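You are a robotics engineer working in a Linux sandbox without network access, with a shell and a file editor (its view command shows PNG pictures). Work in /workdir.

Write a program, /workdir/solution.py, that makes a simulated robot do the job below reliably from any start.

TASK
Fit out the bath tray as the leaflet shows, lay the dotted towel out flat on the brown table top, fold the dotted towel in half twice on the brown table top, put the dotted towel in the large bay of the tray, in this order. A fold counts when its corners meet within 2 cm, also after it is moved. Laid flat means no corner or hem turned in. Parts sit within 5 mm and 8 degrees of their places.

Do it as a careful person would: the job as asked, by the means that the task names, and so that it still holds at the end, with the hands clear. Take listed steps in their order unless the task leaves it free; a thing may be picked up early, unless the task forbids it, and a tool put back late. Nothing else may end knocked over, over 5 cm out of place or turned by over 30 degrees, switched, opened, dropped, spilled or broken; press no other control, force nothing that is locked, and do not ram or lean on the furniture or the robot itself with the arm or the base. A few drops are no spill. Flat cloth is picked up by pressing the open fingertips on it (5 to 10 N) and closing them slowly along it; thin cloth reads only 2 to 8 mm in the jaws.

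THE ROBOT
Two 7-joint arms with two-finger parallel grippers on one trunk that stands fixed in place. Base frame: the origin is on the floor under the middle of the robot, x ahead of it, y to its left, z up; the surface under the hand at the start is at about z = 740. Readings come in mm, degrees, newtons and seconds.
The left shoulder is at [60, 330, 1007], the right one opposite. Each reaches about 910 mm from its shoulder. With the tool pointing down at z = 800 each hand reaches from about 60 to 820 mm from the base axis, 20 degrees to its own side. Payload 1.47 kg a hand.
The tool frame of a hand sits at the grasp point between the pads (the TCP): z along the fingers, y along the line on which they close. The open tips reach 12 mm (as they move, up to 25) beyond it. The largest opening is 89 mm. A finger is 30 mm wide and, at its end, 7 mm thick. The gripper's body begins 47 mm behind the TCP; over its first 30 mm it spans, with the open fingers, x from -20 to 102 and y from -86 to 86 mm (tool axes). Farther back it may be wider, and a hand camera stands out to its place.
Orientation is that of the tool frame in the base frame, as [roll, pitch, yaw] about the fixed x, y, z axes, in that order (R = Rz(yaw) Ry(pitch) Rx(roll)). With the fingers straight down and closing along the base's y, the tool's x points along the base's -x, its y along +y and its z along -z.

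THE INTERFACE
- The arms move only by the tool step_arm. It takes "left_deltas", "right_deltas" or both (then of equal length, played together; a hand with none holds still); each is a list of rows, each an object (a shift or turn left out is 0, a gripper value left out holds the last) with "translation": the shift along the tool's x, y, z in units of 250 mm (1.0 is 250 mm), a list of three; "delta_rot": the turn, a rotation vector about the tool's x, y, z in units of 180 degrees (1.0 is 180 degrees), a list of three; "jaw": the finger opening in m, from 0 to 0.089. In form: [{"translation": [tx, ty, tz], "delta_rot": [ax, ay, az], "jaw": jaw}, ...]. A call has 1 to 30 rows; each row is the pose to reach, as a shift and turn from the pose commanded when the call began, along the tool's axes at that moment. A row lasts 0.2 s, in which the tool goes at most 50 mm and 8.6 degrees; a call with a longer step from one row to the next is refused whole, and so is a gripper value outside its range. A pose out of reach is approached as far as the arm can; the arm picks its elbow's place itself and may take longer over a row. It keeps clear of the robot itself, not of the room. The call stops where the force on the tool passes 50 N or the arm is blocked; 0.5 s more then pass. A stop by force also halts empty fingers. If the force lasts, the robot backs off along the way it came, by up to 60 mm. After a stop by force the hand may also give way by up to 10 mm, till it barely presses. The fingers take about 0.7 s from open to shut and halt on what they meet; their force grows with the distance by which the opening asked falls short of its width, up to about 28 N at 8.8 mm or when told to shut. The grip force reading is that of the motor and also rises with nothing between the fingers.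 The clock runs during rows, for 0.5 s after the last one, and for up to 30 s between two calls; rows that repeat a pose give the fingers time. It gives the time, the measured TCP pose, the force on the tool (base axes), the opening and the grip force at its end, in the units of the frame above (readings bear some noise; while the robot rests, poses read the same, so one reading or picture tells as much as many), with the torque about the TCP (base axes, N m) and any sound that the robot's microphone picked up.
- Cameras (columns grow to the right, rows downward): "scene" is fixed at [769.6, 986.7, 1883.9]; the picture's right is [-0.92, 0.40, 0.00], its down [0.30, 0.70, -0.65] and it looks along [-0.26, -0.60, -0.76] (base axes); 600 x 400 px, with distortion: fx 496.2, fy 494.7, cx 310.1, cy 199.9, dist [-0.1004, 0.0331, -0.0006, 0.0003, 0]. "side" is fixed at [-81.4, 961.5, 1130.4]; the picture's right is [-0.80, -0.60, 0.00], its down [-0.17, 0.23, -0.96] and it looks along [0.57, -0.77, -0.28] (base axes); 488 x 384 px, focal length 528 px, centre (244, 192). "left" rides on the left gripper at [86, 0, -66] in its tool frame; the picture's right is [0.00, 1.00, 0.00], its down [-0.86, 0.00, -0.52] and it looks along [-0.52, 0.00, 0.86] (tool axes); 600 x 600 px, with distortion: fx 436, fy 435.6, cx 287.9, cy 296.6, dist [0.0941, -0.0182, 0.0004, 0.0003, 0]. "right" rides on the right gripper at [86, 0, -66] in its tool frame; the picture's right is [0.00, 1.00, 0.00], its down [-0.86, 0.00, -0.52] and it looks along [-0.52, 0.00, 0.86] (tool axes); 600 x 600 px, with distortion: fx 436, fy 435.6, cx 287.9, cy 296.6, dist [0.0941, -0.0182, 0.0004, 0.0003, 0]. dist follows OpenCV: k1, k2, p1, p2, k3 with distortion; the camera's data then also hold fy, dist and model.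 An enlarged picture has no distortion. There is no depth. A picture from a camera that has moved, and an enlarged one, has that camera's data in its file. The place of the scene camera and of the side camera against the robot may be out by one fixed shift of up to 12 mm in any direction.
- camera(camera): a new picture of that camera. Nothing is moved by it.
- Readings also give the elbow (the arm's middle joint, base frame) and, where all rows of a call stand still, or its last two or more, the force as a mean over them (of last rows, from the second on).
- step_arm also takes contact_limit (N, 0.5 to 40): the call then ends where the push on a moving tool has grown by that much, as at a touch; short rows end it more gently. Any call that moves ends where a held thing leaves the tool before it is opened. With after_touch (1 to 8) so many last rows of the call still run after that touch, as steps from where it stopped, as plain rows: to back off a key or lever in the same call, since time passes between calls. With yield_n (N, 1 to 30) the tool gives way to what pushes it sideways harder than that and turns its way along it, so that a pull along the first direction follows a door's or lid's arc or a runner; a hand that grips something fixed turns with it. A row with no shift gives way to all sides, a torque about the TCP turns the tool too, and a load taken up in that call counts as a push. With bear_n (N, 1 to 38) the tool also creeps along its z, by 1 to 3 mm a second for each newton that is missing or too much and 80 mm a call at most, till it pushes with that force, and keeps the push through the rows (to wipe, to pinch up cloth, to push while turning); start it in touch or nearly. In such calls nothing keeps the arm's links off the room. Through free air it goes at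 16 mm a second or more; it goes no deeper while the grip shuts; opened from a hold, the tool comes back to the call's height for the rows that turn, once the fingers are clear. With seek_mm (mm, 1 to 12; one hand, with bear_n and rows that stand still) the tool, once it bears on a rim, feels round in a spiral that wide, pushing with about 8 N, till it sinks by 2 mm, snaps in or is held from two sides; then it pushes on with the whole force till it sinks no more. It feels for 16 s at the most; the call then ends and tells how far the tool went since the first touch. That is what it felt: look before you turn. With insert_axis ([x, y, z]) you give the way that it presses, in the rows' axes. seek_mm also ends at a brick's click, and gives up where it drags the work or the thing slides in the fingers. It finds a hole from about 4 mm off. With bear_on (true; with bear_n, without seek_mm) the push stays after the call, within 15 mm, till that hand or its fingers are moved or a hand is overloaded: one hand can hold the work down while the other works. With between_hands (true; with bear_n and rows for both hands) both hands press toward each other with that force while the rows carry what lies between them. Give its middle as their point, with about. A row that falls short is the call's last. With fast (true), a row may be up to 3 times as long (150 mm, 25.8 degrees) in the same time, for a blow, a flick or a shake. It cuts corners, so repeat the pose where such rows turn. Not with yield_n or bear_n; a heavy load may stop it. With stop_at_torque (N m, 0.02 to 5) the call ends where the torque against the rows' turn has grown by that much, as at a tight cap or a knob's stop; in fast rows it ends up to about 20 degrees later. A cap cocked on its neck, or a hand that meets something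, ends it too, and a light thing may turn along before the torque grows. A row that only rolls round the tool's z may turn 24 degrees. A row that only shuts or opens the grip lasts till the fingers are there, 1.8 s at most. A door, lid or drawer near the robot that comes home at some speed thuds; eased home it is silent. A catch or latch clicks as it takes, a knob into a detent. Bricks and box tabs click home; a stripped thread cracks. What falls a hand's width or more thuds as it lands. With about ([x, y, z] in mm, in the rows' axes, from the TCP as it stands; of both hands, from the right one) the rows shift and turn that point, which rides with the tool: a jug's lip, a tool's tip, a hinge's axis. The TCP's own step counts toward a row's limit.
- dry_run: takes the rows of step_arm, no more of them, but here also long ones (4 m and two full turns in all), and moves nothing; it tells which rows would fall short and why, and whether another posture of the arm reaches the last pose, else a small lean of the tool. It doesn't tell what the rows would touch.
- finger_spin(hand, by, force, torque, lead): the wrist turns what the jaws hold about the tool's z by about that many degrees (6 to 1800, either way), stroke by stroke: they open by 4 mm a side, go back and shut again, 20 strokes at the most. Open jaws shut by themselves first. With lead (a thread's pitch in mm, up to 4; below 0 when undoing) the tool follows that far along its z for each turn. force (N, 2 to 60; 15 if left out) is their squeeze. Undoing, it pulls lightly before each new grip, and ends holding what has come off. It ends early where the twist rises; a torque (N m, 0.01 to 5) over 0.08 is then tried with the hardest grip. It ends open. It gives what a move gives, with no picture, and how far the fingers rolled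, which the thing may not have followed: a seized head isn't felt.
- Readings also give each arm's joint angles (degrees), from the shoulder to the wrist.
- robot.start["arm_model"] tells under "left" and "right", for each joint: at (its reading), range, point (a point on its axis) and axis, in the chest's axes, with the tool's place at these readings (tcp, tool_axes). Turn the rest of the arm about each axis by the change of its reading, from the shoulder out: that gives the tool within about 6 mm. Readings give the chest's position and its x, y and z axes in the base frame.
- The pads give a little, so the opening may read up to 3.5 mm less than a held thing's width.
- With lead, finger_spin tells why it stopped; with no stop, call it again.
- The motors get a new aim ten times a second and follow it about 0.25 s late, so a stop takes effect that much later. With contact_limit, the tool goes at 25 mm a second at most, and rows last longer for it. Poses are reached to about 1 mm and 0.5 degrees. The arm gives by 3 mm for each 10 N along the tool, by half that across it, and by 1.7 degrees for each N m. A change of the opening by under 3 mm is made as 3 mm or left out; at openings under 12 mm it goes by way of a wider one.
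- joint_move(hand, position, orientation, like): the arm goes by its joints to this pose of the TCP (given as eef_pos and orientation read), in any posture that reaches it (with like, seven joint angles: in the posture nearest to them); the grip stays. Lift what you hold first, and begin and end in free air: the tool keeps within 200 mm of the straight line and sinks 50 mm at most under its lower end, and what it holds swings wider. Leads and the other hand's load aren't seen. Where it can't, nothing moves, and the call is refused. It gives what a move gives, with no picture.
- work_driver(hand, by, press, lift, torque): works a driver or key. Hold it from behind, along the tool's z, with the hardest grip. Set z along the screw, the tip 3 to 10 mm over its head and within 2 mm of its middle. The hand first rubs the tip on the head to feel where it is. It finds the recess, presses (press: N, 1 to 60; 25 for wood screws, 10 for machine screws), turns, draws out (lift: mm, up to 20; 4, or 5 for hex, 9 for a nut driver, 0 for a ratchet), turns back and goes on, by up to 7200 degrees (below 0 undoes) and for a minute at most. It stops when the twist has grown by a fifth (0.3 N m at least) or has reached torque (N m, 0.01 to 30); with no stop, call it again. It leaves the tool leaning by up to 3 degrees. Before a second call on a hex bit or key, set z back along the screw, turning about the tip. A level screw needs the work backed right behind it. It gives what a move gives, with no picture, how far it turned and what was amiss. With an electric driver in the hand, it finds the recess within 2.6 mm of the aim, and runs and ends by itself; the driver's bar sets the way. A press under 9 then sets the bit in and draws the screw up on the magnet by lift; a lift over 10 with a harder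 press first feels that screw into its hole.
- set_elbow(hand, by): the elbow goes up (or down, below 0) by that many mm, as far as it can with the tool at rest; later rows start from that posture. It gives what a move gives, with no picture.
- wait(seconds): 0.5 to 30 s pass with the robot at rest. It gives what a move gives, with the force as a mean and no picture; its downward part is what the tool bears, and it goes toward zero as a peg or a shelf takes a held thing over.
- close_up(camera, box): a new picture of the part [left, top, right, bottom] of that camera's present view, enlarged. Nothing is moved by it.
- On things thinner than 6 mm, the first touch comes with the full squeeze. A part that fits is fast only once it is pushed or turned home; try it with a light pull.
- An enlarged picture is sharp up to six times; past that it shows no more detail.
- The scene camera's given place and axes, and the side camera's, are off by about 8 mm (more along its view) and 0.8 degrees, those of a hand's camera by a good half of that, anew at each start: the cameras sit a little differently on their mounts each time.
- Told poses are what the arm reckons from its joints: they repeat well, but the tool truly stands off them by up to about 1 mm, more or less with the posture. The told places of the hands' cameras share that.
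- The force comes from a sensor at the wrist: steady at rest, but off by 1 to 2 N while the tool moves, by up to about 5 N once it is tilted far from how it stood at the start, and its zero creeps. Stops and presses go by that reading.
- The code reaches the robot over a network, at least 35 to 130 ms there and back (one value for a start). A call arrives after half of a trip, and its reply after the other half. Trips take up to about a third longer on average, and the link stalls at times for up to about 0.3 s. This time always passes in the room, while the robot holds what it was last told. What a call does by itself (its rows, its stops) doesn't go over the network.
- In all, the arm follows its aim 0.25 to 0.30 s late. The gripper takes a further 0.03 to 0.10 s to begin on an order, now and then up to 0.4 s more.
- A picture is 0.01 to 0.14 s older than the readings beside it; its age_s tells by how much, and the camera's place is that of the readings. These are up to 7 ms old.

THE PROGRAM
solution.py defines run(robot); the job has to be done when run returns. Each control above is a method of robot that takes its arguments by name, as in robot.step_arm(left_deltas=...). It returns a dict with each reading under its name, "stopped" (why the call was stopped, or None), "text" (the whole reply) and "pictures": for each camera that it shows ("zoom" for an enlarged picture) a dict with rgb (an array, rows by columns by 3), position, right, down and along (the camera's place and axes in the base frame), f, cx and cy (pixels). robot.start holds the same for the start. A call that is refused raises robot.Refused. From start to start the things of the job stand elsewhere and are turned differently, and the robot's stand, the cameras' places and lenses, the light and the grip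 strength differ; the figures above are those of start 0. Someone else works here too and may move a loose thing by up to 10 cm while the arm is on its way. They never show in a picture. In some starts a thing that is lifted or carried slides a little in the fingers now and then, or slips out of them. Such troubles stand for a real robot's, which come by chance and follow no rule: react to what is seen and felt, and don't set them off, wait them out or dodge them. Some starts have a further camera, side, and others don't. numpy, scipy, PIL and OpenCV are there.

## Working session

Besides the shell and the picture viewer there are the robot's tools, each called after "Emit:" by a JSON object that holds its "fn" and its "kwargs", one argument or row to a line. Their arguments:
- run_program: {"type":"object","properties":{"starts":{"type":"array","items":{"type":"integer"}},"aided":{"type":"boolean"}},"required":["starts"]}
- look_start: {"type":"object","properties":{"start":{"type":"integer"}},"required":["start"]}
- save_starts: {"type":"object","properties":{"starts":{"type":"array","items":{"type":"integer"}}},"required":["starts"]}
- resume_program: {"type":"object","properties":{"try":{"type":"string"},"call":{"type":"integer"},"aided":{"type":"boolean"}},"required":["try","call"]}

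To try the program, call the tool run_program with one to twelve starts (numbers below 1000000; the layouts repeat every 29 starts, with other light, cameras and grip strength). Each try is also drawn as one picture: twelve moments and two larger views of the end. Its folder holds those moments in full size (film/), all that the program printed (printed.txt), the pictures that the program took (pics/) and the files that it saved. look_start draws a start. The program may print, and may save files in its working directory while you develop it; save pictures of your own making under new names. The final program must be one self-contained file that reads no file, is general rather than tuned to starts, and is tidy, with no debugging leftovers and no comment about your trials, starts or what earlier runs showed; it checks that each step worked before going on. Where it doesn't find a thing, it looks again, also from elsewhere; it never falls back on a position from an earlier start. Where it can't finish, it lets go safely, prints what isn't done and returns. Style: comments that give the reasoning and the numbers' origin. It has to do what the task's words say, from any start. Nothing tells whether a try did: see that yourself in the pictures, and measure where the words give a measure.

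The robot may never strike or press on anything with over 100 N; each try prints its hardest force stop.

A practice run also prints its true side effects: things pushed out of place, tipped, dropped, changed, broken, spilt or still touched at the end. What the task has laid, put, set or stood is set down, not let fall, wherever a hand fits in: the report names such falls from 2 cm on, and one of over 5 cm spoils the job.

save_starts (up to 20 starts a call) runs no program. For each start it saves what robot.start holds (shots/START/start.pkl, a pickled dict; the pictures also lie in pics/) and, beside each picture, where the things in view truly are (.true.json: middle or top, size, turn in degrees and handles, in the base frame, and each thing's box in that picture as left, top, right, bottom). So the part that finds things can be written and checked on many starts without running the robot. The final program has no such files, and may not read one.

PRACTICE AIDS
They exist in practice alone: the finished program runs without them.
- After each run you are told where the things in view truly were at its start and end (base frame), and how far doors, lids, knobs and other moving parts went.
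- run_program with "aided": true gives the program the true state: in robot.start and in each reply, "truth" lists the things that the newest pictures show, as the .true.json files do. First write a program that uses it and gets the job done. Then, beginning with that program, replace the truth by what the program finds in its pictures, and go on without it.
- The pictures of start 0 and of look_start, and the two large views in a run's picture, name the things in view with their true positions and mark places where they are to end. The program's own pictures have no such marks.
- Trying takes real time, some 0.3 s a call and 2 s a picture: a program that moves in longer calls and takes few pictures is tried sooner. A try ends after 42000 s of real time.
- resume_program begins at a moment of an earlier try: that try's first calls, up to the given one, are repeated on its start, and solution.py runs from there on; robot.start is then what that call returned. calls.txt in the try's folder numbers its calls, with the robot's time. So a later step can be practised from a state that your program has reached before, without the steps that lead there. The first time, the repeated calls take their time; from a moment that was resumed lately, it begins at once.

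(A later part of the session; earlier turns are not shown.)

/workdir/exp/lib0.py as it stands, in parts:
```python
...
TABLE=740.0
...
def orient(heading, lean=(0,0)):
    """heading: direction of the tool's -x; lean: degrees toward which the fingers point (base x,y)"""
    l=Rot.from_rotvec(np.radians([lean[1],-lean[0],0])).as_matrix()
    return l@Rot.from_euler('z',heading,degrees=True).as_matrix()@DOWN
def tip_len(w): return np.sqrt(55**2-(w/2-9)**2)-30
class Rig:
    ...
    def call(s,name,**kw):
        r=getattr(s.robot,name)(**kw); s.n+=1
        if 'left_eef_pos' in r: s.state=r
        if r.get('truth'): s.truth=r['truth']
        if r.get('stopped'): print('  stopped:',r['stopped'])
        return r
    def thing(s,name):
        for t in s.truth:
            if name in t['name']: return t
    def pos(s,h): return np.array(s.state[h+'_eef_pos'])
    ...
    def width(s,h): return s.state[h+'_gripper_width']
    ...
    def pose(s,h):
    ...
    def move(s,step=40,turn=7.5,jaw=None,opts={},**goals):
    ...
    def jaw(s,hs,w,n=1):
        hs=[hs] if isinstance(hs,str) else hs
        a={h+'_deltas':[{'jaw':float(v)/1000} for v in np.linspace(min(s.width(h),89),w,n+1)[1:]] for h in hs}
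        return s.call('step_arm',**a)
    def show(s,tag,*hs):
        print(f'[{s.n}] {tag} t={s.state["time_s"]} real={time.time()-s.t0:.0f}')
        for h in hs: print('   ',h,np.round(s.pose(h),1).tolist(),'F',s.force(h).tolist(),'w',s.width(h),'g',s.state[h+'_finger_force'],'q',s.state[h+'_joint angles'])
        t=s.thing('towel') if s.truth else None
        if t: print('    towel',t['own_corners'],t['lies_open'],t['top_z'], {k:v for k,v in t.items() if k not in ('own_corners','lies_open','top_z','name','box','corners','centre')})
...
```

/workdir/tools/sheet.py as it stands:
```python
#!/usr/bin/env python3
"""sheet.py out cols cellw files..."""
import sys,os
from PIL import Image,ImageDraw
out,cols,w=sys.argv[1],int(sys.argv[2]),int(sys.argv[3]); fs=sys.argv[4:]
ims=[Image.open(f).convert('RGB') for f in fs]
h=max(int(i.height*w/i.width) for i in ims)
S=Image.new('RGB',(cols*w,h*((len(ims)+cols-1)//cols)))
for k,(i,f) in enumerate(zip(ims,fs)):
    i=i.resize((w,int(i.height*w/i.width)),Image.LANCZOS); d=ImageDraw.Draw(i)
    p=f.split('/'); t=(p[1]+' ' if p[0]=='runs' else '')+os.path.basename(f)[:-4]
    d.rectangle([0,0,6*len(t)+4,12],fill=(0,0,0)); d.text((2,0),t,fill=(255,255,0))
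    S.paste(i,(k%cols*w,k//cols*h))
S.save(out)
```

View /tmp/v/a.png

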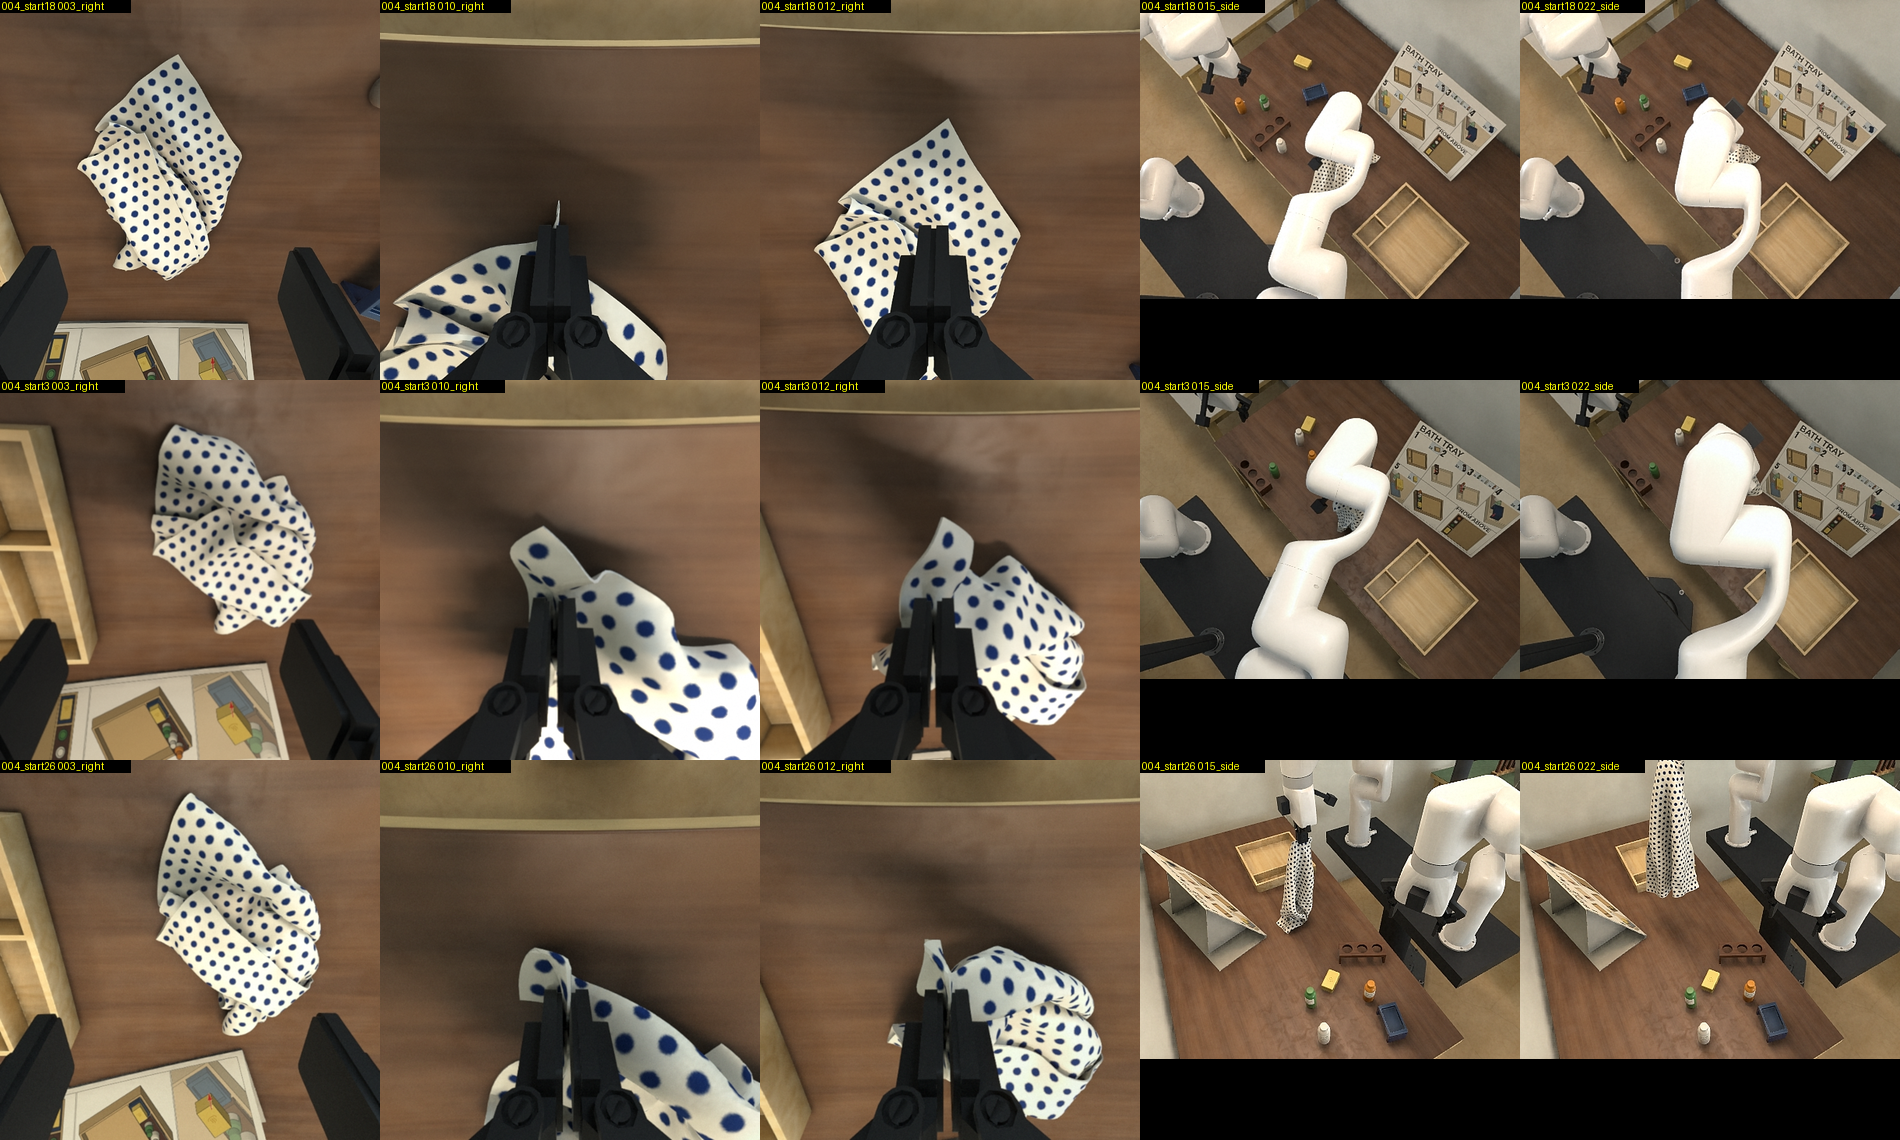

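```bash
cd /workdir; which gcc cc clang g++ tcc; python3 -c "import numba" ; python3 -c "import torch"; python3 -c "import mujoco"; python3 -c "import sklearn"; python3 -c "import matplotlib"
cat > exp/lib1.py <<'E'
import sys
START=int(os.getcwd().split('start')[-1].split('_')[0])
_log=open('log.txt','w',buffering=1)
def print(*a): _log.write(' '.join(str(x) for x in a)+'\n')
SG={'left':1,'right':-1}
def unit(v): v=np.asarray(v,float); return v/np.linalg.norm(v)
def ang(v): return np.degrees(np.arctan2(v[1],v[0]))
def bearing(h,p): return ang([p[0]-60,p[1]-SG[h]*330])
def valid(h,p,hd):
    b=bearing(h,p); u=(SG[h]*(hd-b))%360
    return b+SG[h]*u, min(u,360-u)
def choose(g,h,p,hd,also=()):
    best=None
    for k in (0,180):
        v,m=valid(h,p,hd+k)
        for q,d in also:
            u=SG[h]*(v+d-bearing(h,q)); m=min(m,u,360-u)
        c=abs(v-g.pose(h)[3])+20*max(0,15-m)
        if best is None or c<best[0]: best=(c,v)
    return best[1]
def need_lean(h,p):
    d=np.array([p[0]-60,p[1]-SG[h]*330]); r=np.linalg.norm(d)
    return d/r*max(0,(r-700)/3.8)
def spin(g,**hd):
    n=max(int(np.ceil(abs(v-g.pose(h)[3])/22)) for h,v in hd.items())
    if n<3: return
    paths={}
    for h,v in hd.items():
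        c=g.pose(h); paths[h]=[c+np.array([0,0,0,(v-c[3])*k/n,0,0]) for k in range(1,n+1)]
    a={h+'_deltas':[{'delta_rot':[0,0,float(((-(q[3]-g.pose(h)[3])+180)%360-180)/180)]} for q in p] for h,p in paths.items()}
    g.call('step_arm',**a)
def look(g,h,xy,z=1080,tag=''):
    hd=bearing(h,xy)+SG[h]*20
    if abs(g.pose(h)[3]-hd)>180: hd=bearing(h,xy)+SG[h]*340
    f=np.array([np.cos(np.radians(hd)),np.sin(np.radians(hd))])
    p=g.pose(h)
    if p[2]<900: g.move(**{h:[p[0],p[1],900]},step=48)
    spin(g,**{h:hd})
    g.move(**{h:[*(np.array(xy[:2])+f*20),z,hd,*(-f*8)]},jaw=89,step=48)
    g.call('camera',camera=h); g.show('look '+tag,h)
def corners(g): return np.array(g.thing('towel')['own_corners'])
def clear(g):
    T=np.array(g.thing('table')['top']); k=0
    things=[t for t in g.truth if any(n in t['name'] for n in ('bottle','soap'))]
    spots=[np.array([T[0]+dx,T[1]+dy]) for dy in (590,500,420) for dx in (-290,-200,-110,-20)]
    occ={t['name']:np.array(t['centre'][:2]) for t in things}
    for t in sorted(things,key=lambda t:-t['size'][2]):
        c=t['centre']
        if c[1]-t['size'][1]/2>T[1]+380 or np.hypot(c[0]-60,c[1]-330)>715: continue
        sp=max((s for s in spots if np.hypot(s[0]-60,s[1]-330)<700),key=lambda s:min(110,min(np.linalg.norm(s-o) for n,o in occ.items() if n!=t['name']))+s[1]*.05)
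        occ[t['name']]=sp
        hd=choose(g,'left',c,t['yaw']+90,[(sp,0)]); z=t['foot_top_z'][1]+2
        spin(g,left=hd)
        g.move(left=[[c[0],c[1],950,hd,0,0],[c[0],c[1],z]],jaw=t['size'][0]+20,step=48)
        g.jaw('left',0)
        g.move(left=[[c[0],c[1],950],[*sp,950],[*sp,z+2]],step=48)
        g.jaw('left',t['size'][0]+20)
        g.move(left=[*sp,950],step=48)
def pinch(g,spec,w=40,force=7,above=70):
    """spec: hand -> (xy, heading, lean)"""
    P={h:np.array([s[0][0],s[0][1],TABLE])-orient(s[1],s[2])[:,2]*tip_len(w)+[0,0,15*abs(orient(s[1],s[2])[2,0])+(w/2+7)*abs(orient(s[1],s[2])[2,1])] for h,s in spec.items()}
    spin(g,**{h:s[1] for h,s in spec.items()})
    g.move(**{h:[[*(P[h]+[0,0,above]),s[1],*s[2]],P[h]+[0,0,12]] for h,s in spec.items()},jaw=w,step=45)
    g.move(**{h:[*(P[h]+[0,0,3]),s[1],*s[2]] for h,s in spec.items()},step=6)
    g.show('touch',*spec)
    js=[w,w]+list(np.arange(w-8,13,-8))+[0]
    g.call('step_arm',**{h+'_deltas':[{'jaw':float(v)/1000} for v in js] for h in spec},bear_n=force)
    g.show('pinched',*spec)
    for h in spec: g.call('camera',camera=h)
    return all(g.width(h)>0.8 for h in spec)
def release(g,hs,w=40,up=60,shift=None):
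    g.jaw(hs,w)
    g.move(**{h:g.pos(h)+[*(shift[h] if shift else (0,0)),up] for h in hs},step=30)
def wrap(f):
    def run(robot):
        g=Rig(robot)
        try: f(g)
        except Exception:
            import traceback; print(traceback.format_exc()); sys.stdout.write('EXC\n')
    return run
E
cat > /tmp/e.py <<'E'
def grab_corner(g,h,i,toward,mode,also=()):
    for k in range(3):
        c=corners(g)[i][:2]; d=unit(toward-c)
        inset=(35 if mode=='across' else 24)+8*k
        p=c+d*inset
        hd=choose(g,h,p,ang(d)+(0 if mode=='across' else 90),[(q,(a-ang(d)+180)%360-180) for q,a in also])
        if pinch(g,{h:(p,hd,need_lean(h,p))},w=40 if mode=='across' else 48): return hd-ang(d)
        release(g,[h])
    raise Exception('no grip')
def near(hd,cur): return hd+360*np.round((cur-hd)/360)
def stretch(g,x,y,z,offs,lo,hi,inward=0):
    hd={h:valid(h,[x,y+SG[h]*200],offs[h]-SG[h]*(90+inward))[0] for h in SG}
    print('stretch headings',hd,{h:g.pose(h)[3] for h in SG})
    hd={h:near(hd[h],g.pose(h)[3]) for h in SG}
    hd={h:bearing(h,[x,y+SG[h]*200])+SG[h]*np.clip(SG[h]*(hd[h]-bearing(h,[x,y+SG[h]*200])),10,350) for h in SG}
    g.move(**{h:[x,y+SG[h]*lo/2,z,hd[h],0,0] for h in SG},step=40)
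    g.show('lifted','left','right')
    g.move(**{h:[x,y+SG[h]*hi/2,z] for h in SG},step=10,opts=dict(contact_limit=4))
    g.show('stretched','left','right')
    return g.pos('left')[1]-g.pos('right')[1]
@wrap
def run(g):
    mode='across' if START%2 else 'along'
    T=np.array(g.thing('table')['top']); edge=T[0]-345; y0=T[1]+110
    clear(g); g.show('cleared')
    g.move(left=[400,500,1050],step=48)
    look(g,'right',g.thing('towel')['centre'])
    offs={}
    xl=max(edge+150,400)
    offs['right']=grab_corner(g,'right',3,np.array(g.thing('towel')['centre'][:2]),mode,[([xl,y0-230],90)])
    hd=near(offs['right']+90,g.pose('right')[3])
    g.move(right=[g.pos('right')+[0,0,150],[xl,y0+110,1235,hd,12,12]],step=45); g.show('hung','right'); g.call('camera',camera='scene')
    g.move(right=[[xl,y0-10,1080,hd,0,0],[xl,y0-200,960]],step=35); g.show('trailed','right')
    look(g,'left',[xl,y0+150],z=1000)
    offs['left']=grab_corner(g,'left',1,g.pos('right')[:2],mode,[([xl,y0+230],-90)])
    xs=max(edge-20,250)
    d=stretch(g,xs+60,y0,1060,offs,380,500); g.call('camera',camera='scene');g.call('camera',camera='side')
    d-=8
    g.move(**{h:[[xs,y0+SG[h]*d/2,1010],[xs+110,y0+SG[h]*d/2,870],[edge+290,y0+SG[h]*d/2,800]] for h in SG},step=35)
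    g.show('laid diag','left','right')
    release(g,['left'])
    look(g,'left',[edge+150,y0+100],z=1060)
    c=corners(g)
    offs['left']=grab_corner(g,'left',0,c[0][:2]+unit((c[1]-c[0])[:2])+unit((c[3]-c[0])[:2]),mode,[([xl,y0+200],-135)])
    d=stretch(g,xs+60,y0,1110,offs,290,420,45); g.call('camera',camera='scene');g.call('camera',camera='side')
    d-=8
    g.move(**{h:[[xs-30,y0+SG[h]*d/2,1050],[xs+60,y0+SG[h]*d/2,880],[edge+230,y0+SG[h]*d/2,790],[edge+285,y0+SG[h]*d/2,770]] for h in SG},step=35)
    g.show('laid','left','right'); g.call('camera',camera='left'); g.call('camera',camera='right')
    release(g,['left','right'])
    g.move(right=[400,-300,1000],step=48)
    look(g,'left',[edge+150,y0],z=1130)
E
cat exp/lib0.py exp/lib1.py /tmp/e.py > solution.py; cp /tmp/e.py exp/e2.py
```

```text
which: no gcc in (/usr/local/sbin:/usr/local/bin:/usr/sbin:/usr/bin:/sbin:/bin)
which: no cc in (/usr/local/sbin:/usr/local/bin:/usr/sbin:/usr/bin:/sbin:/bin)
which: no clang in (/usr/local/sbin:/usr/local/bin:/usr/sbin:/usr/bin:/sbin:/bin)
which: no g++ in (/usr/local/sbin:/usr/local/bin:/usr/sbin:/usr/bin:/sbin:/bin)
which: no tcc in (/usr/local/sbin:/usr/local/bin:/usr/sbin:/usr/bin:/sbin:/bin)
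Traceback (most recent call last):
  File "<string>", line 1, in <module>
    import numba
ModuleNotFoundError: No module named 'numba'
Traceback (most recent call last):
  File "<string>", line 1, in <module>
    import torch
ModuleNotFoundError: No module named 'torch'
Traceback (most recent call last):
  File "<string>", line 1, in <module>
    import sklearn
ModuleNotFoundError: No module named 'sklearn'
Traceback (most recent call last):
  File "<string>", line 1, in <module>
    import matplotlib
ModuleNotFoundError: No module named 'matplotlib'
```

Emit:
{"fn": "run_program", "kwargs": {
  "starts": [18,3,26,1,2,15,20,25],
  "aided": true
}}

```text
start 18: the program ran to its end; ended at 125 s after 65 calls; force stops 0; side effects: none; picture: runs/005_start18/film.png
truly, at the start (base frame, mm): bottle stand middle [439.0, 316.0, 765.0], turned -89.0 degrees; small shampoo bottle middle [423.0, 465.0, 785.0], turned 150.0 degrees; small conditioner bottle middle [429.0, 242.0, 785.0], turned 57.0 degrees; small body wash bottle middle [496.0, 414.0, 785.0], turned 30.0 degrees; blue soap dish middle [663.0, 318.0, 765.0], turned 67.0 degrees; yuzu soap middle [728.0, 462.0, 753.0], turned -159.0 degrees; dotted towel middle [564.0, 29.0, 760.0], its own corners [[571.0, 30.0, 741.0], [669.0, -25.0, 746.0], [464.0, 15.0, 760.0], [398.0, 48.0, 741.0]], 23% lying open; brown table top top [690.0, 0.0, 740.0], turned -90.0 degrees; large bay of the tray top [525.0, -330.0, 746.0], turned -90.0 degrees; cypress bath tray middle [525.0, -300.0, 761.0], turned -90.0 degrees
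truly, at the end (base frame, mm): bottle stand middle [589.0, 588.0, 765.0], turned -87.0 degrees; small shampoo bottle middle [423.0, 465.0, 785.0], turned 150.0 degrees; small conditioner bottle middle [401.0, 588.0, 785.0], turned 57.0 degrees; small body wash bottle middle [496.0, 414.0, 785.0], turned 30.0 degrees; blue soap dish middle [496.0, 591.0, 786.0], turned 67.0 degrees; yuzu soap middle [728.0, 462.0, 753.0], turned -159.0 degrees; dotted towel middle [499.0, 296.0, 748.0], its own corners [[630.0, 313.0, 742.0], [394.0, 284.0, 741.0], [285.0, 342.0, 712.0], [515.0, 297.0, 741.0]], 36% lying open; brown table top top [690.0, 0.0, 740.0], turned -90.0 degrees; large bay of the tray top [525.0, -330.0, 746.0], turned -90.0 degrees; cypress bath tray middle [525.0, -300.0, 761.0], turned -90.0 degrees

start 3: the program ran to its end; ended at 149 s after 76 calls; force stops 0; side effects: none; picture: runs/005_start3/film.png
truly, at the start (base frame, mm): bottle stand middle [371.0, 367.0, 765.0], turned 0.0 degrees; small shampoo bottle middle [577.0, 270.0, 785.0], turned 5.0 degrees; small conditioner bottle middle [598.0, 370.0, 785.0], turned 101.0 degrees; small body wash bottle middle [439.0, 326.0, 785.0], turned 166.0 degrees; blue soap dish middle [579.0, 184.0, 765.0], turned 110.0 degrees; yuzu soap middle [670.0, 406.0, 753.0], turned 116.0 degrees; dotted towel middle [523.0, -21.0, 762.0], its own corners [[533.0, -8.0, 741.0], [640.0, -30.0, 746.0], [456.0, -50.0, 767.0], [397.0, -94.0, 741.0]], 21% lying open; brown table top top [690.0, -50.0, 740.0], turned -90.0 degrees; large bay of the tray top [525.0, -380.0, 746.0], turned -90.0 degrees; cypress bath tray middle [525.0, -350.0, 761.0], turned -90.0 degrees
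truly, at the end (base frame, mm): bottle stand middle [490.0, 449.0, 765.0], turned 0.0 degrees; small shampoo bottle middle [398.0, 540.0, 785.0], turned 6.0 degrees; small conditioner bottle middle [598.0, 370.0, 785.0], turned 101.0 degrees; small body wash bottle middle [581.0, 539.0, 785.0], turned 166.0 degrees; blue soap dish middle [398.0, 371.0, 765.0], turned 110.0 degrees; yuzu soap middle [670.0, 406.0, 753.0], turned 116.0 degrees; dotted towel middle [569.0, 59.0, 747.0], its own corners [[596.0, 236.0, 743.0], [466.0, 215.0, 741.0], [412.0, -112.0, 743.0], [601.0, -158.0, 741.0]], 56% lying open; brown table top top [690.0, -50.0, 740.0], turned -90.0 degrees; large bay of the tray top [525.0, -382.0, 746.0], turned -90.0 degrees; cypress bath tray middle [525.0, -352.0, 761.0], turned -90.0 degrees

start 26: the program ran to its end; ended at 120 s after 67 calls; force stops 0; side effects: none; picture: runs/005_start26/film.png
truly, at the start (base frame, mm): bottle stand middle [401.0, 242.0, 765.0], turned -117.0 degrees; small shampoo bottle middle [460.0, 375.0, 785.0], turned 163.0 degrees; small conditioner bottle middle [631.0, 419.0, 785.0], turned 152.0 degrees; small body wash bottle middle [619.0, 313.0, 785.0], turned 110.0 degrees; blue soap dish middle [450.0, 474.0, 765.0], turned -14.0 degrees; yuzu soap middle [536.0, 279.0, 753.0], turned 129.0 degrees; dotted towel middle [477.0, 4.0, 762.0], its own corners [[489.0, 9.0, 741.0], [602.0, -14.0, 752.0], [402.0, -54.0, 767.0], [342.0, -68.0, 741.0]], 21% lying open; brown table top top [640.0, -50.0, 740.0], turned -90.0 degrees; large bay of the tray top [475.0, -380.0, 746.0], turned -90.0 degrees; cypress bath tray middle [475.0, -350.0, 761.0], turned -90.0 degrees; leaflet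 middle [804.0, -154.0, 873.0], turned -72.0 degrees
truly, at the end (base frame, mm): bottle stand middle [618.0, 543.0, 765.0], turned -117.0 degrees; small shampoo bottle middle [460.0, 375.0, 785.0], turned 163.0 degrees; small conditioner bottle middle [631.0, 419.0, 785.0], turned 152.0 degrees; small body wash bottle middle [350.0, 542.0, 785.0], turned 110.0 degrees; blue soap dish middle [450.0, 474.0, 765.0], turned -14.0 degrees; yuzu soap middle [605.0, 329.0, 753.0], turned 128.0 degrees; dotted towel middle [488.0, 51.0, 748.0], its own corners [[572.0, 209.0, 787.0], [332.0, 231.0, 741.0], [424.0, -163.0, 744.0], [546.0, -108.0, 741.0]], 64% lying open; brown table top top [640.0, -50.0, 740.0], turned -90.0 degrees; large bay of the tray top [475.0, -380.0, 746.0], turned -90.0 degrees; cypress bath tray middle [475.0, -350.0, 761.0], turned -90.0 degrees

start 1: the program ran to its end; ended at 86 s after 50 calls; force stops 0; side effects: tenugui is still touched; picture: runs/005_start1/film.png
truly, at the start (base frame, mm): bottle stand middle [475.0, 253.0, 765.0], turned -164.0 degrees; small shampoo bottle middle [657.0, 261.0, 785.0], turned -13.0 degrees; small conditioner bottle middle [738.0, 443.0, 785.0], turned 142.0 degrees; small body wash bottle middle [469.0, 502.0, 785.0], turned 176.0 degrees; blue soap dish middle [559.0, 431.0, 765.0], turned 43.0 degrees; yuzu soap middle [603.0, 196.0, 753.0], turned -68.0 degrees; dotted towel middle [545.0, 60.0, 765.0], its own corners [[557.0, 73.0, 741.0], [678.0, 45.0, 750.0], [455.0, 60.0, 768.0], [382.0, 30.0, 742.0]], 22% lying open; brown table top top [690.0, 0.0, 740.0], turned -90.0 degrees; large bay of the tray top [525.0, -330.0, 746.0], turned -90.0 degrees; cypress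 bath tray middle [525.0, -300.0, 761.0], turned -90.0 degrees
truly, at the end (base frame, mm): bottle stand middle [580.0, 614.0, 740.0], turned -174.0 degrees; small shampoo bottle middle [400.0, 593.0, 785.0], turned -14.0 degrees; small conditioner bottle middle [738.0, 443.0, 785.0], turned 142.0 degrees; small body wash bottle middle [469.0, 502.0, 785.0], turned 176.0 degrees; blue soap dish middle [559.0, 431.0, 765.0], turned 43.0 degrees; yuzu soap middle [404.0, 421.0, 753.0], turned -68.0 degrees; dotted towel middle [498.0, 41.0, 781.0], its own corners [[416.0, 161.0, 741.0], [521.0, 84.0, 741.0], [566.0, 8.0, 741.0], [506.0, -127.0, 938.0]], 23% lying open; brown table top top [690.0, 0.0, 740.0], turned -90.0 degrees; large bay of the tray top [525.0, -330.0, 746.0], turned -90.0 degrees; cypress bath tray middle [525.0, -300.0, 761.0], turned -90.0 degrees; leaflet middle [843.0, 75.0, 873.0], turned -88.0 degrees
EXC

start 2: the program ran to its end; ended at 115 s after 66 calls; force stops 0; side effects: none; picture: runs/005_start2/film.png
truly, at the start (base frame, mm): bottle stand middle [430.0, 383.0, 765.0], turned 119.0 degrees; small shampoo bottle middle [240.0, 450.0, 785.0], turned 43.0 degrees; small conditioner bottle middle [472.0, 263.0, 785.0], turned 93.0 degrees; small body wash bottle middle [322.0, 480.0, 785.0], turned 105.0 degrees; blue soap dish middle [708.0, 456.0, 765.0], turned -17.0 degrees; yuzu soap middle [423.0, 525.0, 753.0], turned -126.0 degrees; dotted towel middle [379.0, 52.0, 763.0], its own corners [[408.0, 62.0, 741.0], [503.0, 31.0, 752.0], [308.0, -28.0, 781.0], [230.0, 4.0, 741.0]], 23% lying open; brown table top top [540.0, 50.0, 740.0], turned -90.0 degrees; large bay of the tray top [375.0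, -280.0, 746.0], turned -90.0 degrees; cypress bath tray middle [375.0, -250.0, 761.0], turned -90.0 degrees; leaflet middle [717.0, 99.0, 873.0], turned -87.0 degrees
truly, at the end (base frame, mm): bottle stand middle [431.0, 642.0, 765.0], turned 119.0 degrees; small shampoo bottle middle [292.0, 467.0, 756.0], turned -125.0 degrees; small conditioner bottle middle [250.0, 642.0, 785.0], turned 93.0 degrees; small body wash bottle middle [325.0, 483.0, 785.0], turned 108.0 degrees; blue soap dish middle [522.0, 476.0, 765.0], turned -19.0 degrees; yuzu soap middle [423.0, 525.0, 753.0], turned -126.0 degrees; dotted towel middle [381.0, 342.0, 760.0], its own corners [[526.0, 368.0, 743.0], [406.0, 380.0, 759.0], [338.0, 293.0, 741.0], [417.0, 297.0, 741.0]], 19% lying open; brown table top top [540.0, 50.0, 740.0], turned -90.0 degrees; large bay of the tray top [375.0, -280.0, 746.0], turned -90.0 degrees; cypress bath tray middle [375.0, -250.0, 761.0], turned -90.0 degrees

start 15: the program ran to its end; ended at 139 s after 67 calls; force stops 0; side effects: none; picture: runs/005_start15/film.png
truly, at the start (base frame, mm): bottle stand middle [554.0, 248.0, 765.0], turned 1.0 degrees; small shampoo bottle middle [398.0, 428.0, 785.0], turned -31.0 degrees; small conditioner bottle middle [573.0, 454.0, 785.0], turned -48.0 degrees; small body wash bottle middle [663.0, 452.0, 785.0], turned -42.0 degrees; blue soap dish middle [696.0, 353.0, 765.0], turned 69.0 degrees; yuzu soap middle [400.0, 212.0, 753.0], turned -24.0 degrees; dotted towel middle [575.0, 34.0, 761.0], its own corners [[593.0, 33.0, 741.0], [662.0, -45.0, 744.0], [471.0, 23.0, 771.0], [419.0, 50.0, 742.0]], 22% lying open; brown table top top [690.0, 0.0, 740.0], turned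 -90.0 degrees; large bay of the tray top [525.0, -330.0, 746.0], turned -90.0 degrees; cypress bath tray middle [525.0, -300.0, 761.0], turned -90.0 degrees
truly, at the end (base frame, mm): bottle stand middle [402.0, 605.0, 742.0], turned 2.0 degrees; small shampoo bottle middle [398.0, 428.0, 785.0], turned -31.0 degrees; small conditioner bottle middle [573.0, 454.0, 785.0], turned -48.0 degrees; small body wash bottle middle [663.0, 452.0, 785.0], turned -42.0 degrees; blue soap dish middle [717.0, 304.0, 766.0], turned -74.0 degrees; yuzu soap middle [489.0, 501.0, 753.0], turned -24.0 degrees; dotted towel middle [454.0, -46.0, 756.0], its own corners [[441.0, -28.0, 741.0], [526.0, 89.0, 741.0], [405.0, -115.0, 741.0], [411.0, -44.0, 749.0]], 29% lying open; brown table top top [690.0, 0.0, 740.0], turned -90.0 degrees; large bay of the tray top [525.0, -330.0, 746.0], turned -90.0 degrees; cypress bath tray middle [525.0, -300.0, 761.0], turned -90.0 degrees

start 20: the program ran to its end; ended at 118 s after 58 calls; force stops 0; side effects: none; picture: runs/005_start20/film.png
truly, at the start (base frame, mm): bottle stand middle [467.0, 221.0, 765.0], turned -10.0 degrees; small shampoo bottle middle [549.0, 373.0, 785.0], turned 178.0 degrees; small conditioner bottle middle [565.0, 451.0, 785.0], turned -113.0 degrees; small body wash bottle middle [636.0, 386.0, 785.0], turned 4.0 degrees; blue soap dish middle [754.0, 434.0, 765.0], turned 131.0 degrees; yuzu soap middle [716.0, 191.0, 753.0], turned 26.0 degrees; dotted towel middle [548.0, 5.0, 761.0], its own corners [[566.0, 15.0, 741.0], [676.0, -17.0, 753.0], [457.0, -33.0, 743.0], [377.0, 7.0, 741.0]], 23% lying open; brown table top top [690.0, -50.0, 740.0], turned -90.0 degrees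; large bay of the tray top [525.0, -380.0, 746.0], turned -90.0 degrees; cypress bath tray middle [525.0, -350.0, 761.0], turned -90.0 degrees; leaflet middle [868.0, -141.0, 873.0], turned -98.0 degrees
truly, at the end (base frame, mm): bottle stand middle [399.0, 555.0, 742.0], turned -4.0 degrees; small shampoo bottle middle [549.0, 373.0, 785.0], turned 178.0 degrees; small conditioner bottle middle [565.0, 451.0, 785.0], turned -113.0 degrees; small body wash bottle middle [636.0, 386.0, 785.0], turned 4.0 degrees; blue soap dish middle [754.0, 434.0, 765.0], turned 131.0 degrees; yuzu soap middle [669.0, 539.0, 753.0], turned 26.0 degrees; dotted towel middle [470.0, 268.0, 750.0], its own corners [[594.0, 240.0, 741.0], [338.0, 277.0, 751.0], [458.0, 274.0, 741.0], [441.0, 196.0, 752.0]], 29% lying open; brown table top top [690.0, -50.0, 740.0], turned -90.0 degrees; large bay of the tray top [525.0, -380.0, 746.0], turned -90.0 degrees; cypress bath tray middle [525.0, -350.0, 761.0], turned -90.0 degrees

start 25: the program ran to its end; ended at 122 s after 66 calls; force stops 0; side effects: none; picture: runs/005_start25/film.png
truly, at the start (base frame, mm): bottle stand middle [565.0, 186.0, 765.0], turned -165.0 degrees; small shampoo bottle middle [419.0, 207.0, 785.0], turned -142.0 degrees; small conditioner bottle middle [685.0, 293.0, 785.0], turned -62.0 degrees; small body wash bottle middle [632.0, 432.0, 785.0], turned -107.0 degrees; blue soap dish middle [506.0, 409.0, 765.0], turned 161.0 degrees; yuzu soap middle [414.0, 436.0, 753.0], turned 176.0 degrees; dotted towel middle [595.0, 8.0, 761.0], its own corners [[604.0, 8.0, 741.0], [708.0, -49.0, 759.0], [502.0, -15.0, 742.0], [432.0, 18.0, 741.0]], 23% lying open; brown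 table top top [690.0, -50.0, 740.0], turned -90.0 degrees; large bay of the tray top [525.0, -380.0, 746.0], turned -90.0 degrees; cypress bath tray middle [525.0, -350.0, 761.0], turned -90.0 degrees
truly, at the end (base frame, mm): bottle stand middle [403.0, 538.0, 778.0], turned -166.0 degrees; small shampoo bottle middle [489.0, 540.0, 785.0], turned -142.0 degrees; small conditioner bottle middle [738.0, 333.0, 756.0], turned -51.0 degrees; small body wash bottle middle [632.0, 432.0, 785.0], turned -107.0 degrees; blue soap dish middle [506.0, 409.0, 765.0], turned 161.0 degrees; yuzu soap middle [415.0, 436.0, 753.0], turned 176.0 degrees; dotted towel middle [570.0, 145.0, 747.0], its own corners [[414.0, 223.0, 741.0], [539.0, 287.0, 754.0], [412.0, 69.0, 741.0], [656.0, -84.0, 749.0]], 47% lying open; brown table top top [690.0, -50.0, 740.0], turned -90.0 degrees; large bay of the tray top [525.0, -380.0, 746.0], turned -90.0 degrees; cypress bath tray middle [525.0, -350.0, 761.0], turned -90.0 degrees; leaflet middle [832.0, -30.0, 873.0], turned -105.0 degrees
```

```bash
cd /workdir; cat > tools/brief.py <<'E'
#!/usr/bin/env python3
import sys,re
for f in sys.argv[1:]:
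    print('#',f); out=''
    for l in open(f):
        if l.startswith('['): out+='\n'+l.strip()
        elif re.match(r'\s+(left|right) \[',l):
            m=re.match(r'\s+(\w)\w+ (\[.*?\]) F (\[.*?\]) w (\S+) g (\S+)',l)
            out+=f' | {m[1]} {[round(v) for v in eval(m[2])[:4]]} F{[round(v) for v in eval(m[3])]} w{m[4]} g{round(float(m[5]))}'.replace(', ',',')
        elif 'stopped' in l: out+='\n  '+l.strip()[9:110]
        elif 'towel' in l or 'headings' in l: pass
        else: out+='\n'+l.rstrip()[:150]
    print('\n'.join(x for x in out.split('\n') if x and 'touch' not in x[:14] and 'look' not in x[:12]))
E
chmod +x tools/brief.py; tools/brief.py runs/005_start{18,3,26,15}/log.txt
```

```text
# runs/005_start18/log.txt
[16] cleared t=34.0 real=89
[23] pinched t=48.7 real=171 | r [424,46,766,-97] F[2,0,6] w3.1 g28
[25] hung t=52.9 real=217 | r [478,181,1157,-21] F[1,0,-1] w2.8 g28
[27] trailed t=56.0 real=248 | r [495,-88,961,0] F[0,0,0] w2.8 g28
[34] pinched t=72.7 real=422 | l [481,129,768,184] F[1,0,6] w3.9 g5
  stopped in row 9 (right hand): the held thing left the tool; the commanded pose is now the measured o
[36] lifted t=75.4 real=458 | l [386,301,1056,180] F[0,0,0] w2.5 g28 | r [386,-80,1061,0] F[0,0,0] w0.0 g22
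[37] stretched t=78.4 real=485 | l [385,360,1060,180] F[0,0,-1] w2.5 g27 | r [385,-140,1059,0] F[0,0,0] w0.0 g22
[40] laid diag t=83.3 real=539 | l [634,356,800,180] F[0,0,0] w2.5 g28 | r [635,-136,801,0] F[0,0,0] w0.0 g22
[50] pinched t=101.2 real=647 | l [519,349,770,242] F[1,0,7] w5.9 g23
[52] lifted t=105.7 real=735 | l [386,254,1107,135] F[0,0,0] w4.5 g18 | r [385,-35,1108,26] F[0,0,0] w0.0 g22
[53] stretched t=109.0 real=791 | l [385,320,1110,135] F[1,-1,0] w4.5 g18 | r [385,-101,1110,26] F[0,0,0] w0.0 g22
[56] laid t=113.9 real=858 | l [632,315,773,135] F[-1,0,5] w4.5 g18 | r [630,-96,770,27] F[0,0,0] w0.0 g22
# runs/005_start3/log.txt
[22] cleared t=42.7 real=109
[29] pinched t=55.2 real=176 | r [429,-75,766,-150] F[-1,0,8] w2.3 g27
[31] hung t=59.2 real=221 | r [486,147,1201,-95] F[0,0,0] w2.3 g27
[33] trailed t=62.4 real=254 | r [494,-140,961,-90] F[0,1,0] w2.3 g26
[39] pinched t=73.6 real=373 | l [559,65,767,73] F[0,1,6] w0.0 g20
[45] pinched t=86.2 real=511 | l [549,57,768,75] F[0,0,7] w5.5 g4
  stopped in row 4 (left hand): the held thing left the tool; the commanded pose is now the measured on
[47] lifted t=87.7 real=529 | l [489,126,866,80] F[0,0,0] w0.0 g22 | r [456,-138,997,-90] F[0,0,0] w2.3 g27
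[48] stretched t=99.8 real=646 | l [385,310,1060,80] F[0,0,0] w0.0 g22 | r [385,-190,1060,-90] F[0,0,0] w2.3 g27
[51] laid diag t=104.0 real=696 | l [636,306,799,80] F[0,0,0] w0.0 g22 | r [636,-186,799,-90] F[0,2,2] w2.3 g27
[61] pinched t=126.5 real=1023 | l [416,-79,767,169] F[0,0,7] w6.4 g4
[63] lifted t=130.8 real=1078 | l [385,205,1106,45] F[0,0,-1] w6.0 g3 | r [385,-85,1110,-45] F[0,1,0] w2.3 g27
  stopped in row 4 (right hand): the force on the tool changed by as much as was asked; the commanded p
[64] stretched t=132.8 real=1096 | l [384,228,1108,45] F[0,-4,0] w3.7 g27 | r [385,-108,1110,-45] F[0,4,0] w2.3 g26
[67] laid t=137.5 real=1140 | l [632,225,776,45] F[-3,-2,12] w3.7 g27 | r [630,-104,770,-45] F[0,2,1] w2.3 g27
# runs/005_start26/log.txt
[18] cleared t=37.6 real=92
[25] pinched t=48.1 real=148 | r [364,-55,767,-62] F[0,1,6] w4.2 g26
[27] hung t=52.1 real=191 | r [443,166,1220,-2] F[0,0,-1] w3.4 g26
[29] trailed t=55.5 real=218 | r [445,-140,960,0] F[0,1,0] w3.4 g26
[36] pinched t=72.7 real=378 | l [454,143,766,178] F[0,0,7] w5.7 g4
[38] lifted t=75.2 real=406 | l [334,250,1056,180] F[-1,-3,-1] w1.9 g26 | r [334,-129,1061,0] F[0,4,0] w3.4 g26
  stopped in row 2 (left hand): the force on the tool changed by as much as was asked; the commanded po
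[39] stretched t=76.6 real=420 | l [334,255,1057,180] F[0,-5,0] w1.9 g26 | r [334,-134,1061,0] F[0,6,0] w3.4 g26
[42] laid diag t=80.5 real=459 | l [586,253,801,180] F[0,-5,0] w1.9 g26 | r [585,-132,800,0] F[0,5,0] w3.4 g26
[52] pinched t=99.8 real=642 | l [397,152,766,252] F[1,-1,7] w3.4 g4
[54] lifted t=103.7 real=700 | l [334,204,1108,135] F[0,0,0] w1.9 g26 | r [336,-86,1111,25] F[0,0,0] w3.4 g26
  stopped in row 3 (left hand): the force on the tool changed by as much as was asked; the commanded po
[55] stretched t=105.3 real=723 | l [335,220,1109,135] F[0,-3,0] w1.9 g26 | r [336,-100,1111,24] F[0,3,0] w3.4 g26
[58] laid t=109.8 real=789 | l [581,217,771,135] F[-1,-2,4] w1.9 g26 | r [582,-94,771,24] F[0,2,1] w3.4 g26
# runs/005_start15/log.txt
[18] cleared t=39.2 real=89
[25] pinched t=52.3 real=144 | r [455,48,767,-186] F[0,0,5] w1.7 g28
[27] hung t=56.7 real=193 | r [485,177,1148,-114] F[1,-1,-1] w1.7 g28
[29] trailed t=59.8 real=222 | r [495,-90,961,-90] F[0,0,-1] w1.7 g28
[36] pinched t=76.0 real=370 | l [542,158,768,260] F[-2,1,7] w6.3 g7
  stopped in row 4 (left hand): the held thing left the tool; the commanded pose is now the measured on
[38] lifted t=77.6 real=387 | l [479,215,879,264] F[0,0,0] w0.0 g22 | r [452,-86,1000,-90] F[0,0,-1] w1.7 g28
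[39] stretched t=88.2 real=460 | l [385,360,1060,264] F[0,0,0] w0.0 g23 | r [385,-140,1060,-90] F[0,0,0] w1.7 g28
[42] laid diag t=92.3 real=496 | l [635,356,800,264] F[0,0,0] w0.0 g23 | r [635,-136,800,-90] F[0,0,0] w1.7 g28
[52] pinched t=113.2 real=680 | l [479,-28,769,191] F[0,-1,7] w1.3 g0
  stopped in row 16 (right hand): the held thing left the tool; the commanded pose is now the measured 
[54] lifted t=117.2 real=745 | l [405,195,1036,76] F[0,0,0] w0.0 g23 | r [437,-56,1044,-55] F[0,0,0] w0.0 g23
[55] stretched t=123.7 real=766 | l [384,320,1110,76] F[0,0,0] w0.0 g22 | r [385,-100,1110,-55] F[0,0,0] w0.0 g23
[58] laid t=128.4 real=784 | l [632,315,772,76] F[-1,0,1] w0.0 g22 | r [631,-96,770,-55] F[0,0,0] w0.0 g22
```

```bash
cd /workdir; tools/sheet.py /tmp/v/a.png 6 310 $(for s in 26 3 25 18; do d=runs/005_start$s/pics; ls $d/*_left.png | tail -6; done); sed -n 26,56p runs/005_start26/calls.txt | tr '\n' ';'; tools/brief.py runs/005_start{1,2,20,25}/log.txt | grep -E "pinched|stopped|#|lifted" | cut -c1-130
```

```text
26 48.2 s camera;27 52.1 s step_arm;28 52.2 s camera;29 55.5 s step_arm;30 57.1 s step_arm;31 59.9 s step_arm;32 59.9 s camera;33 62.9 s step_arm;34 64.6 s step_arm;35 65.7 s step_arm;36 72.7 s step_arm;37 72.7 s camera;38 75.2 s step_arm;39 76.6 s step_arm;40 76.6 s camera;41 76.7 s camera;42 80.5 s step_arm;43 82.2 s step_arm;44 83.2 s step_arm;45 84.0 s step_arm;46 86.0 s step_arm;47 87.7 s step_arm;48 87.8 s camera;49 89.0 s step_arm;50 91.2 s step_arm;51 92.2 s step_arm;52 99.8 s step_arm;53 99.9 s camera;54 103.7 s step_arm;55 105.3 s step_arm;56 105.3 s camera;# runs/005_start1/log.txt
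[24] pinched t=48.7 real=140 | r [417,39,767,-170] F[0,0,6] w1.6 g28
[35] pinched t=70.8 real=315 | l [515,58,802,262] F[0,0,0] w0.0 g23
[41] pinched t=78.0 real=367 | l [515,59,844,262] F[0,0,0] w0.0 g22
[47] pinched t=83.8 real=405 | l [515,58,847,262] F[0,0,0] w0.0 g22
# runs/005_start2/log.txt
[24] pinched t=49.5 real=195 | r [254,12,767,-72] F[-1,-1,7] w6.0 g3
[35] pinched t=67.1 real=389 | l [395,133,769,182] F[0,-2,8] w7.2 g22
  stopped in row 10 (right hand): the held thing left the tool; the commanded pose is now the measured 
[37] lifted t=69.7 real=422 | l [316,329,1027,180] F[0,0,0] w3.1 g28 | r [319,-31,1050,0] F[0,0,0] w0.0 g19
[51] pinched t=94.1 real=610 | l [376,458,769,136] F[-2,-1,11] w7.2 g26
[53] lifted t=96.9 real=650 | l [307,306,1108,135] F[0,0,0] w2.9 g12 | r [310,15,1110,40] F[0,0,0] w0.0 g20
# runs/005_start20/log.txt
[18] pinched t=47.2 real=176 | r [403,7,766,-91] F[2,-1,8] w2.4 g24
[28] pinched t=69.3 real=423 | l [530,65,768,171] F[0,-1,7] w7.9 g8
  stopped in row 10 (right hand): the held thing left the tool; the commanded pose is now the measured 
[30] lifted t=72.5 real=460 | l [384,250,1058,180] F[0,0,0] w2.0 g27 | r [386,-130,1061,0] F[0,0,0] w0.0 g12
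[44] pinched t=95.4 real=629 | l [528,289,769,255] F[1,-1,7] w10.8 g28
[46] lifted t=99.1 real=665 | l [385,205,1107,315] F[0,0,0] w10.3 g28 | r [386,-85,1109,20] F[0,0,-1] w0.0 g12
# runs/005_start25/log.txt
  stopped in row 5 (left hand): the held thing left the tool; the commanded pose is now the measured on
[25] pinched t=47.9 real=138 | r [468,17,766,-184] F[0,0,6] w1.9 g22
[35] pinched t=68.7 real=315 | l [507,201,767,268] F[-1,0,7] w4.3 g3
  stopped in row 3 (left hand): the held thing left the tool; the commanded pose is now the measured on
[37] lifted t=69.8 real=328 | l [475,214,837,268] F[0,0,0] w0.0 g18 | r [467,-139,986,-90] F[0,0,0] w1.9 g22
[51] pinched t=100.1 real=573 | l [488,-67,768,198] F[1,-1,7] w7.1 g19
[53] lifted t=105.5 real=635 | l [385,206,1107,45] F[0,-3,0] w2.8 g22 | r [385,-84,1111,-45] F[0,2,0] w1.9 g22
  stopped in row 2 (left hand): the force on the tool changed by as much as was asked; the commanded po
```

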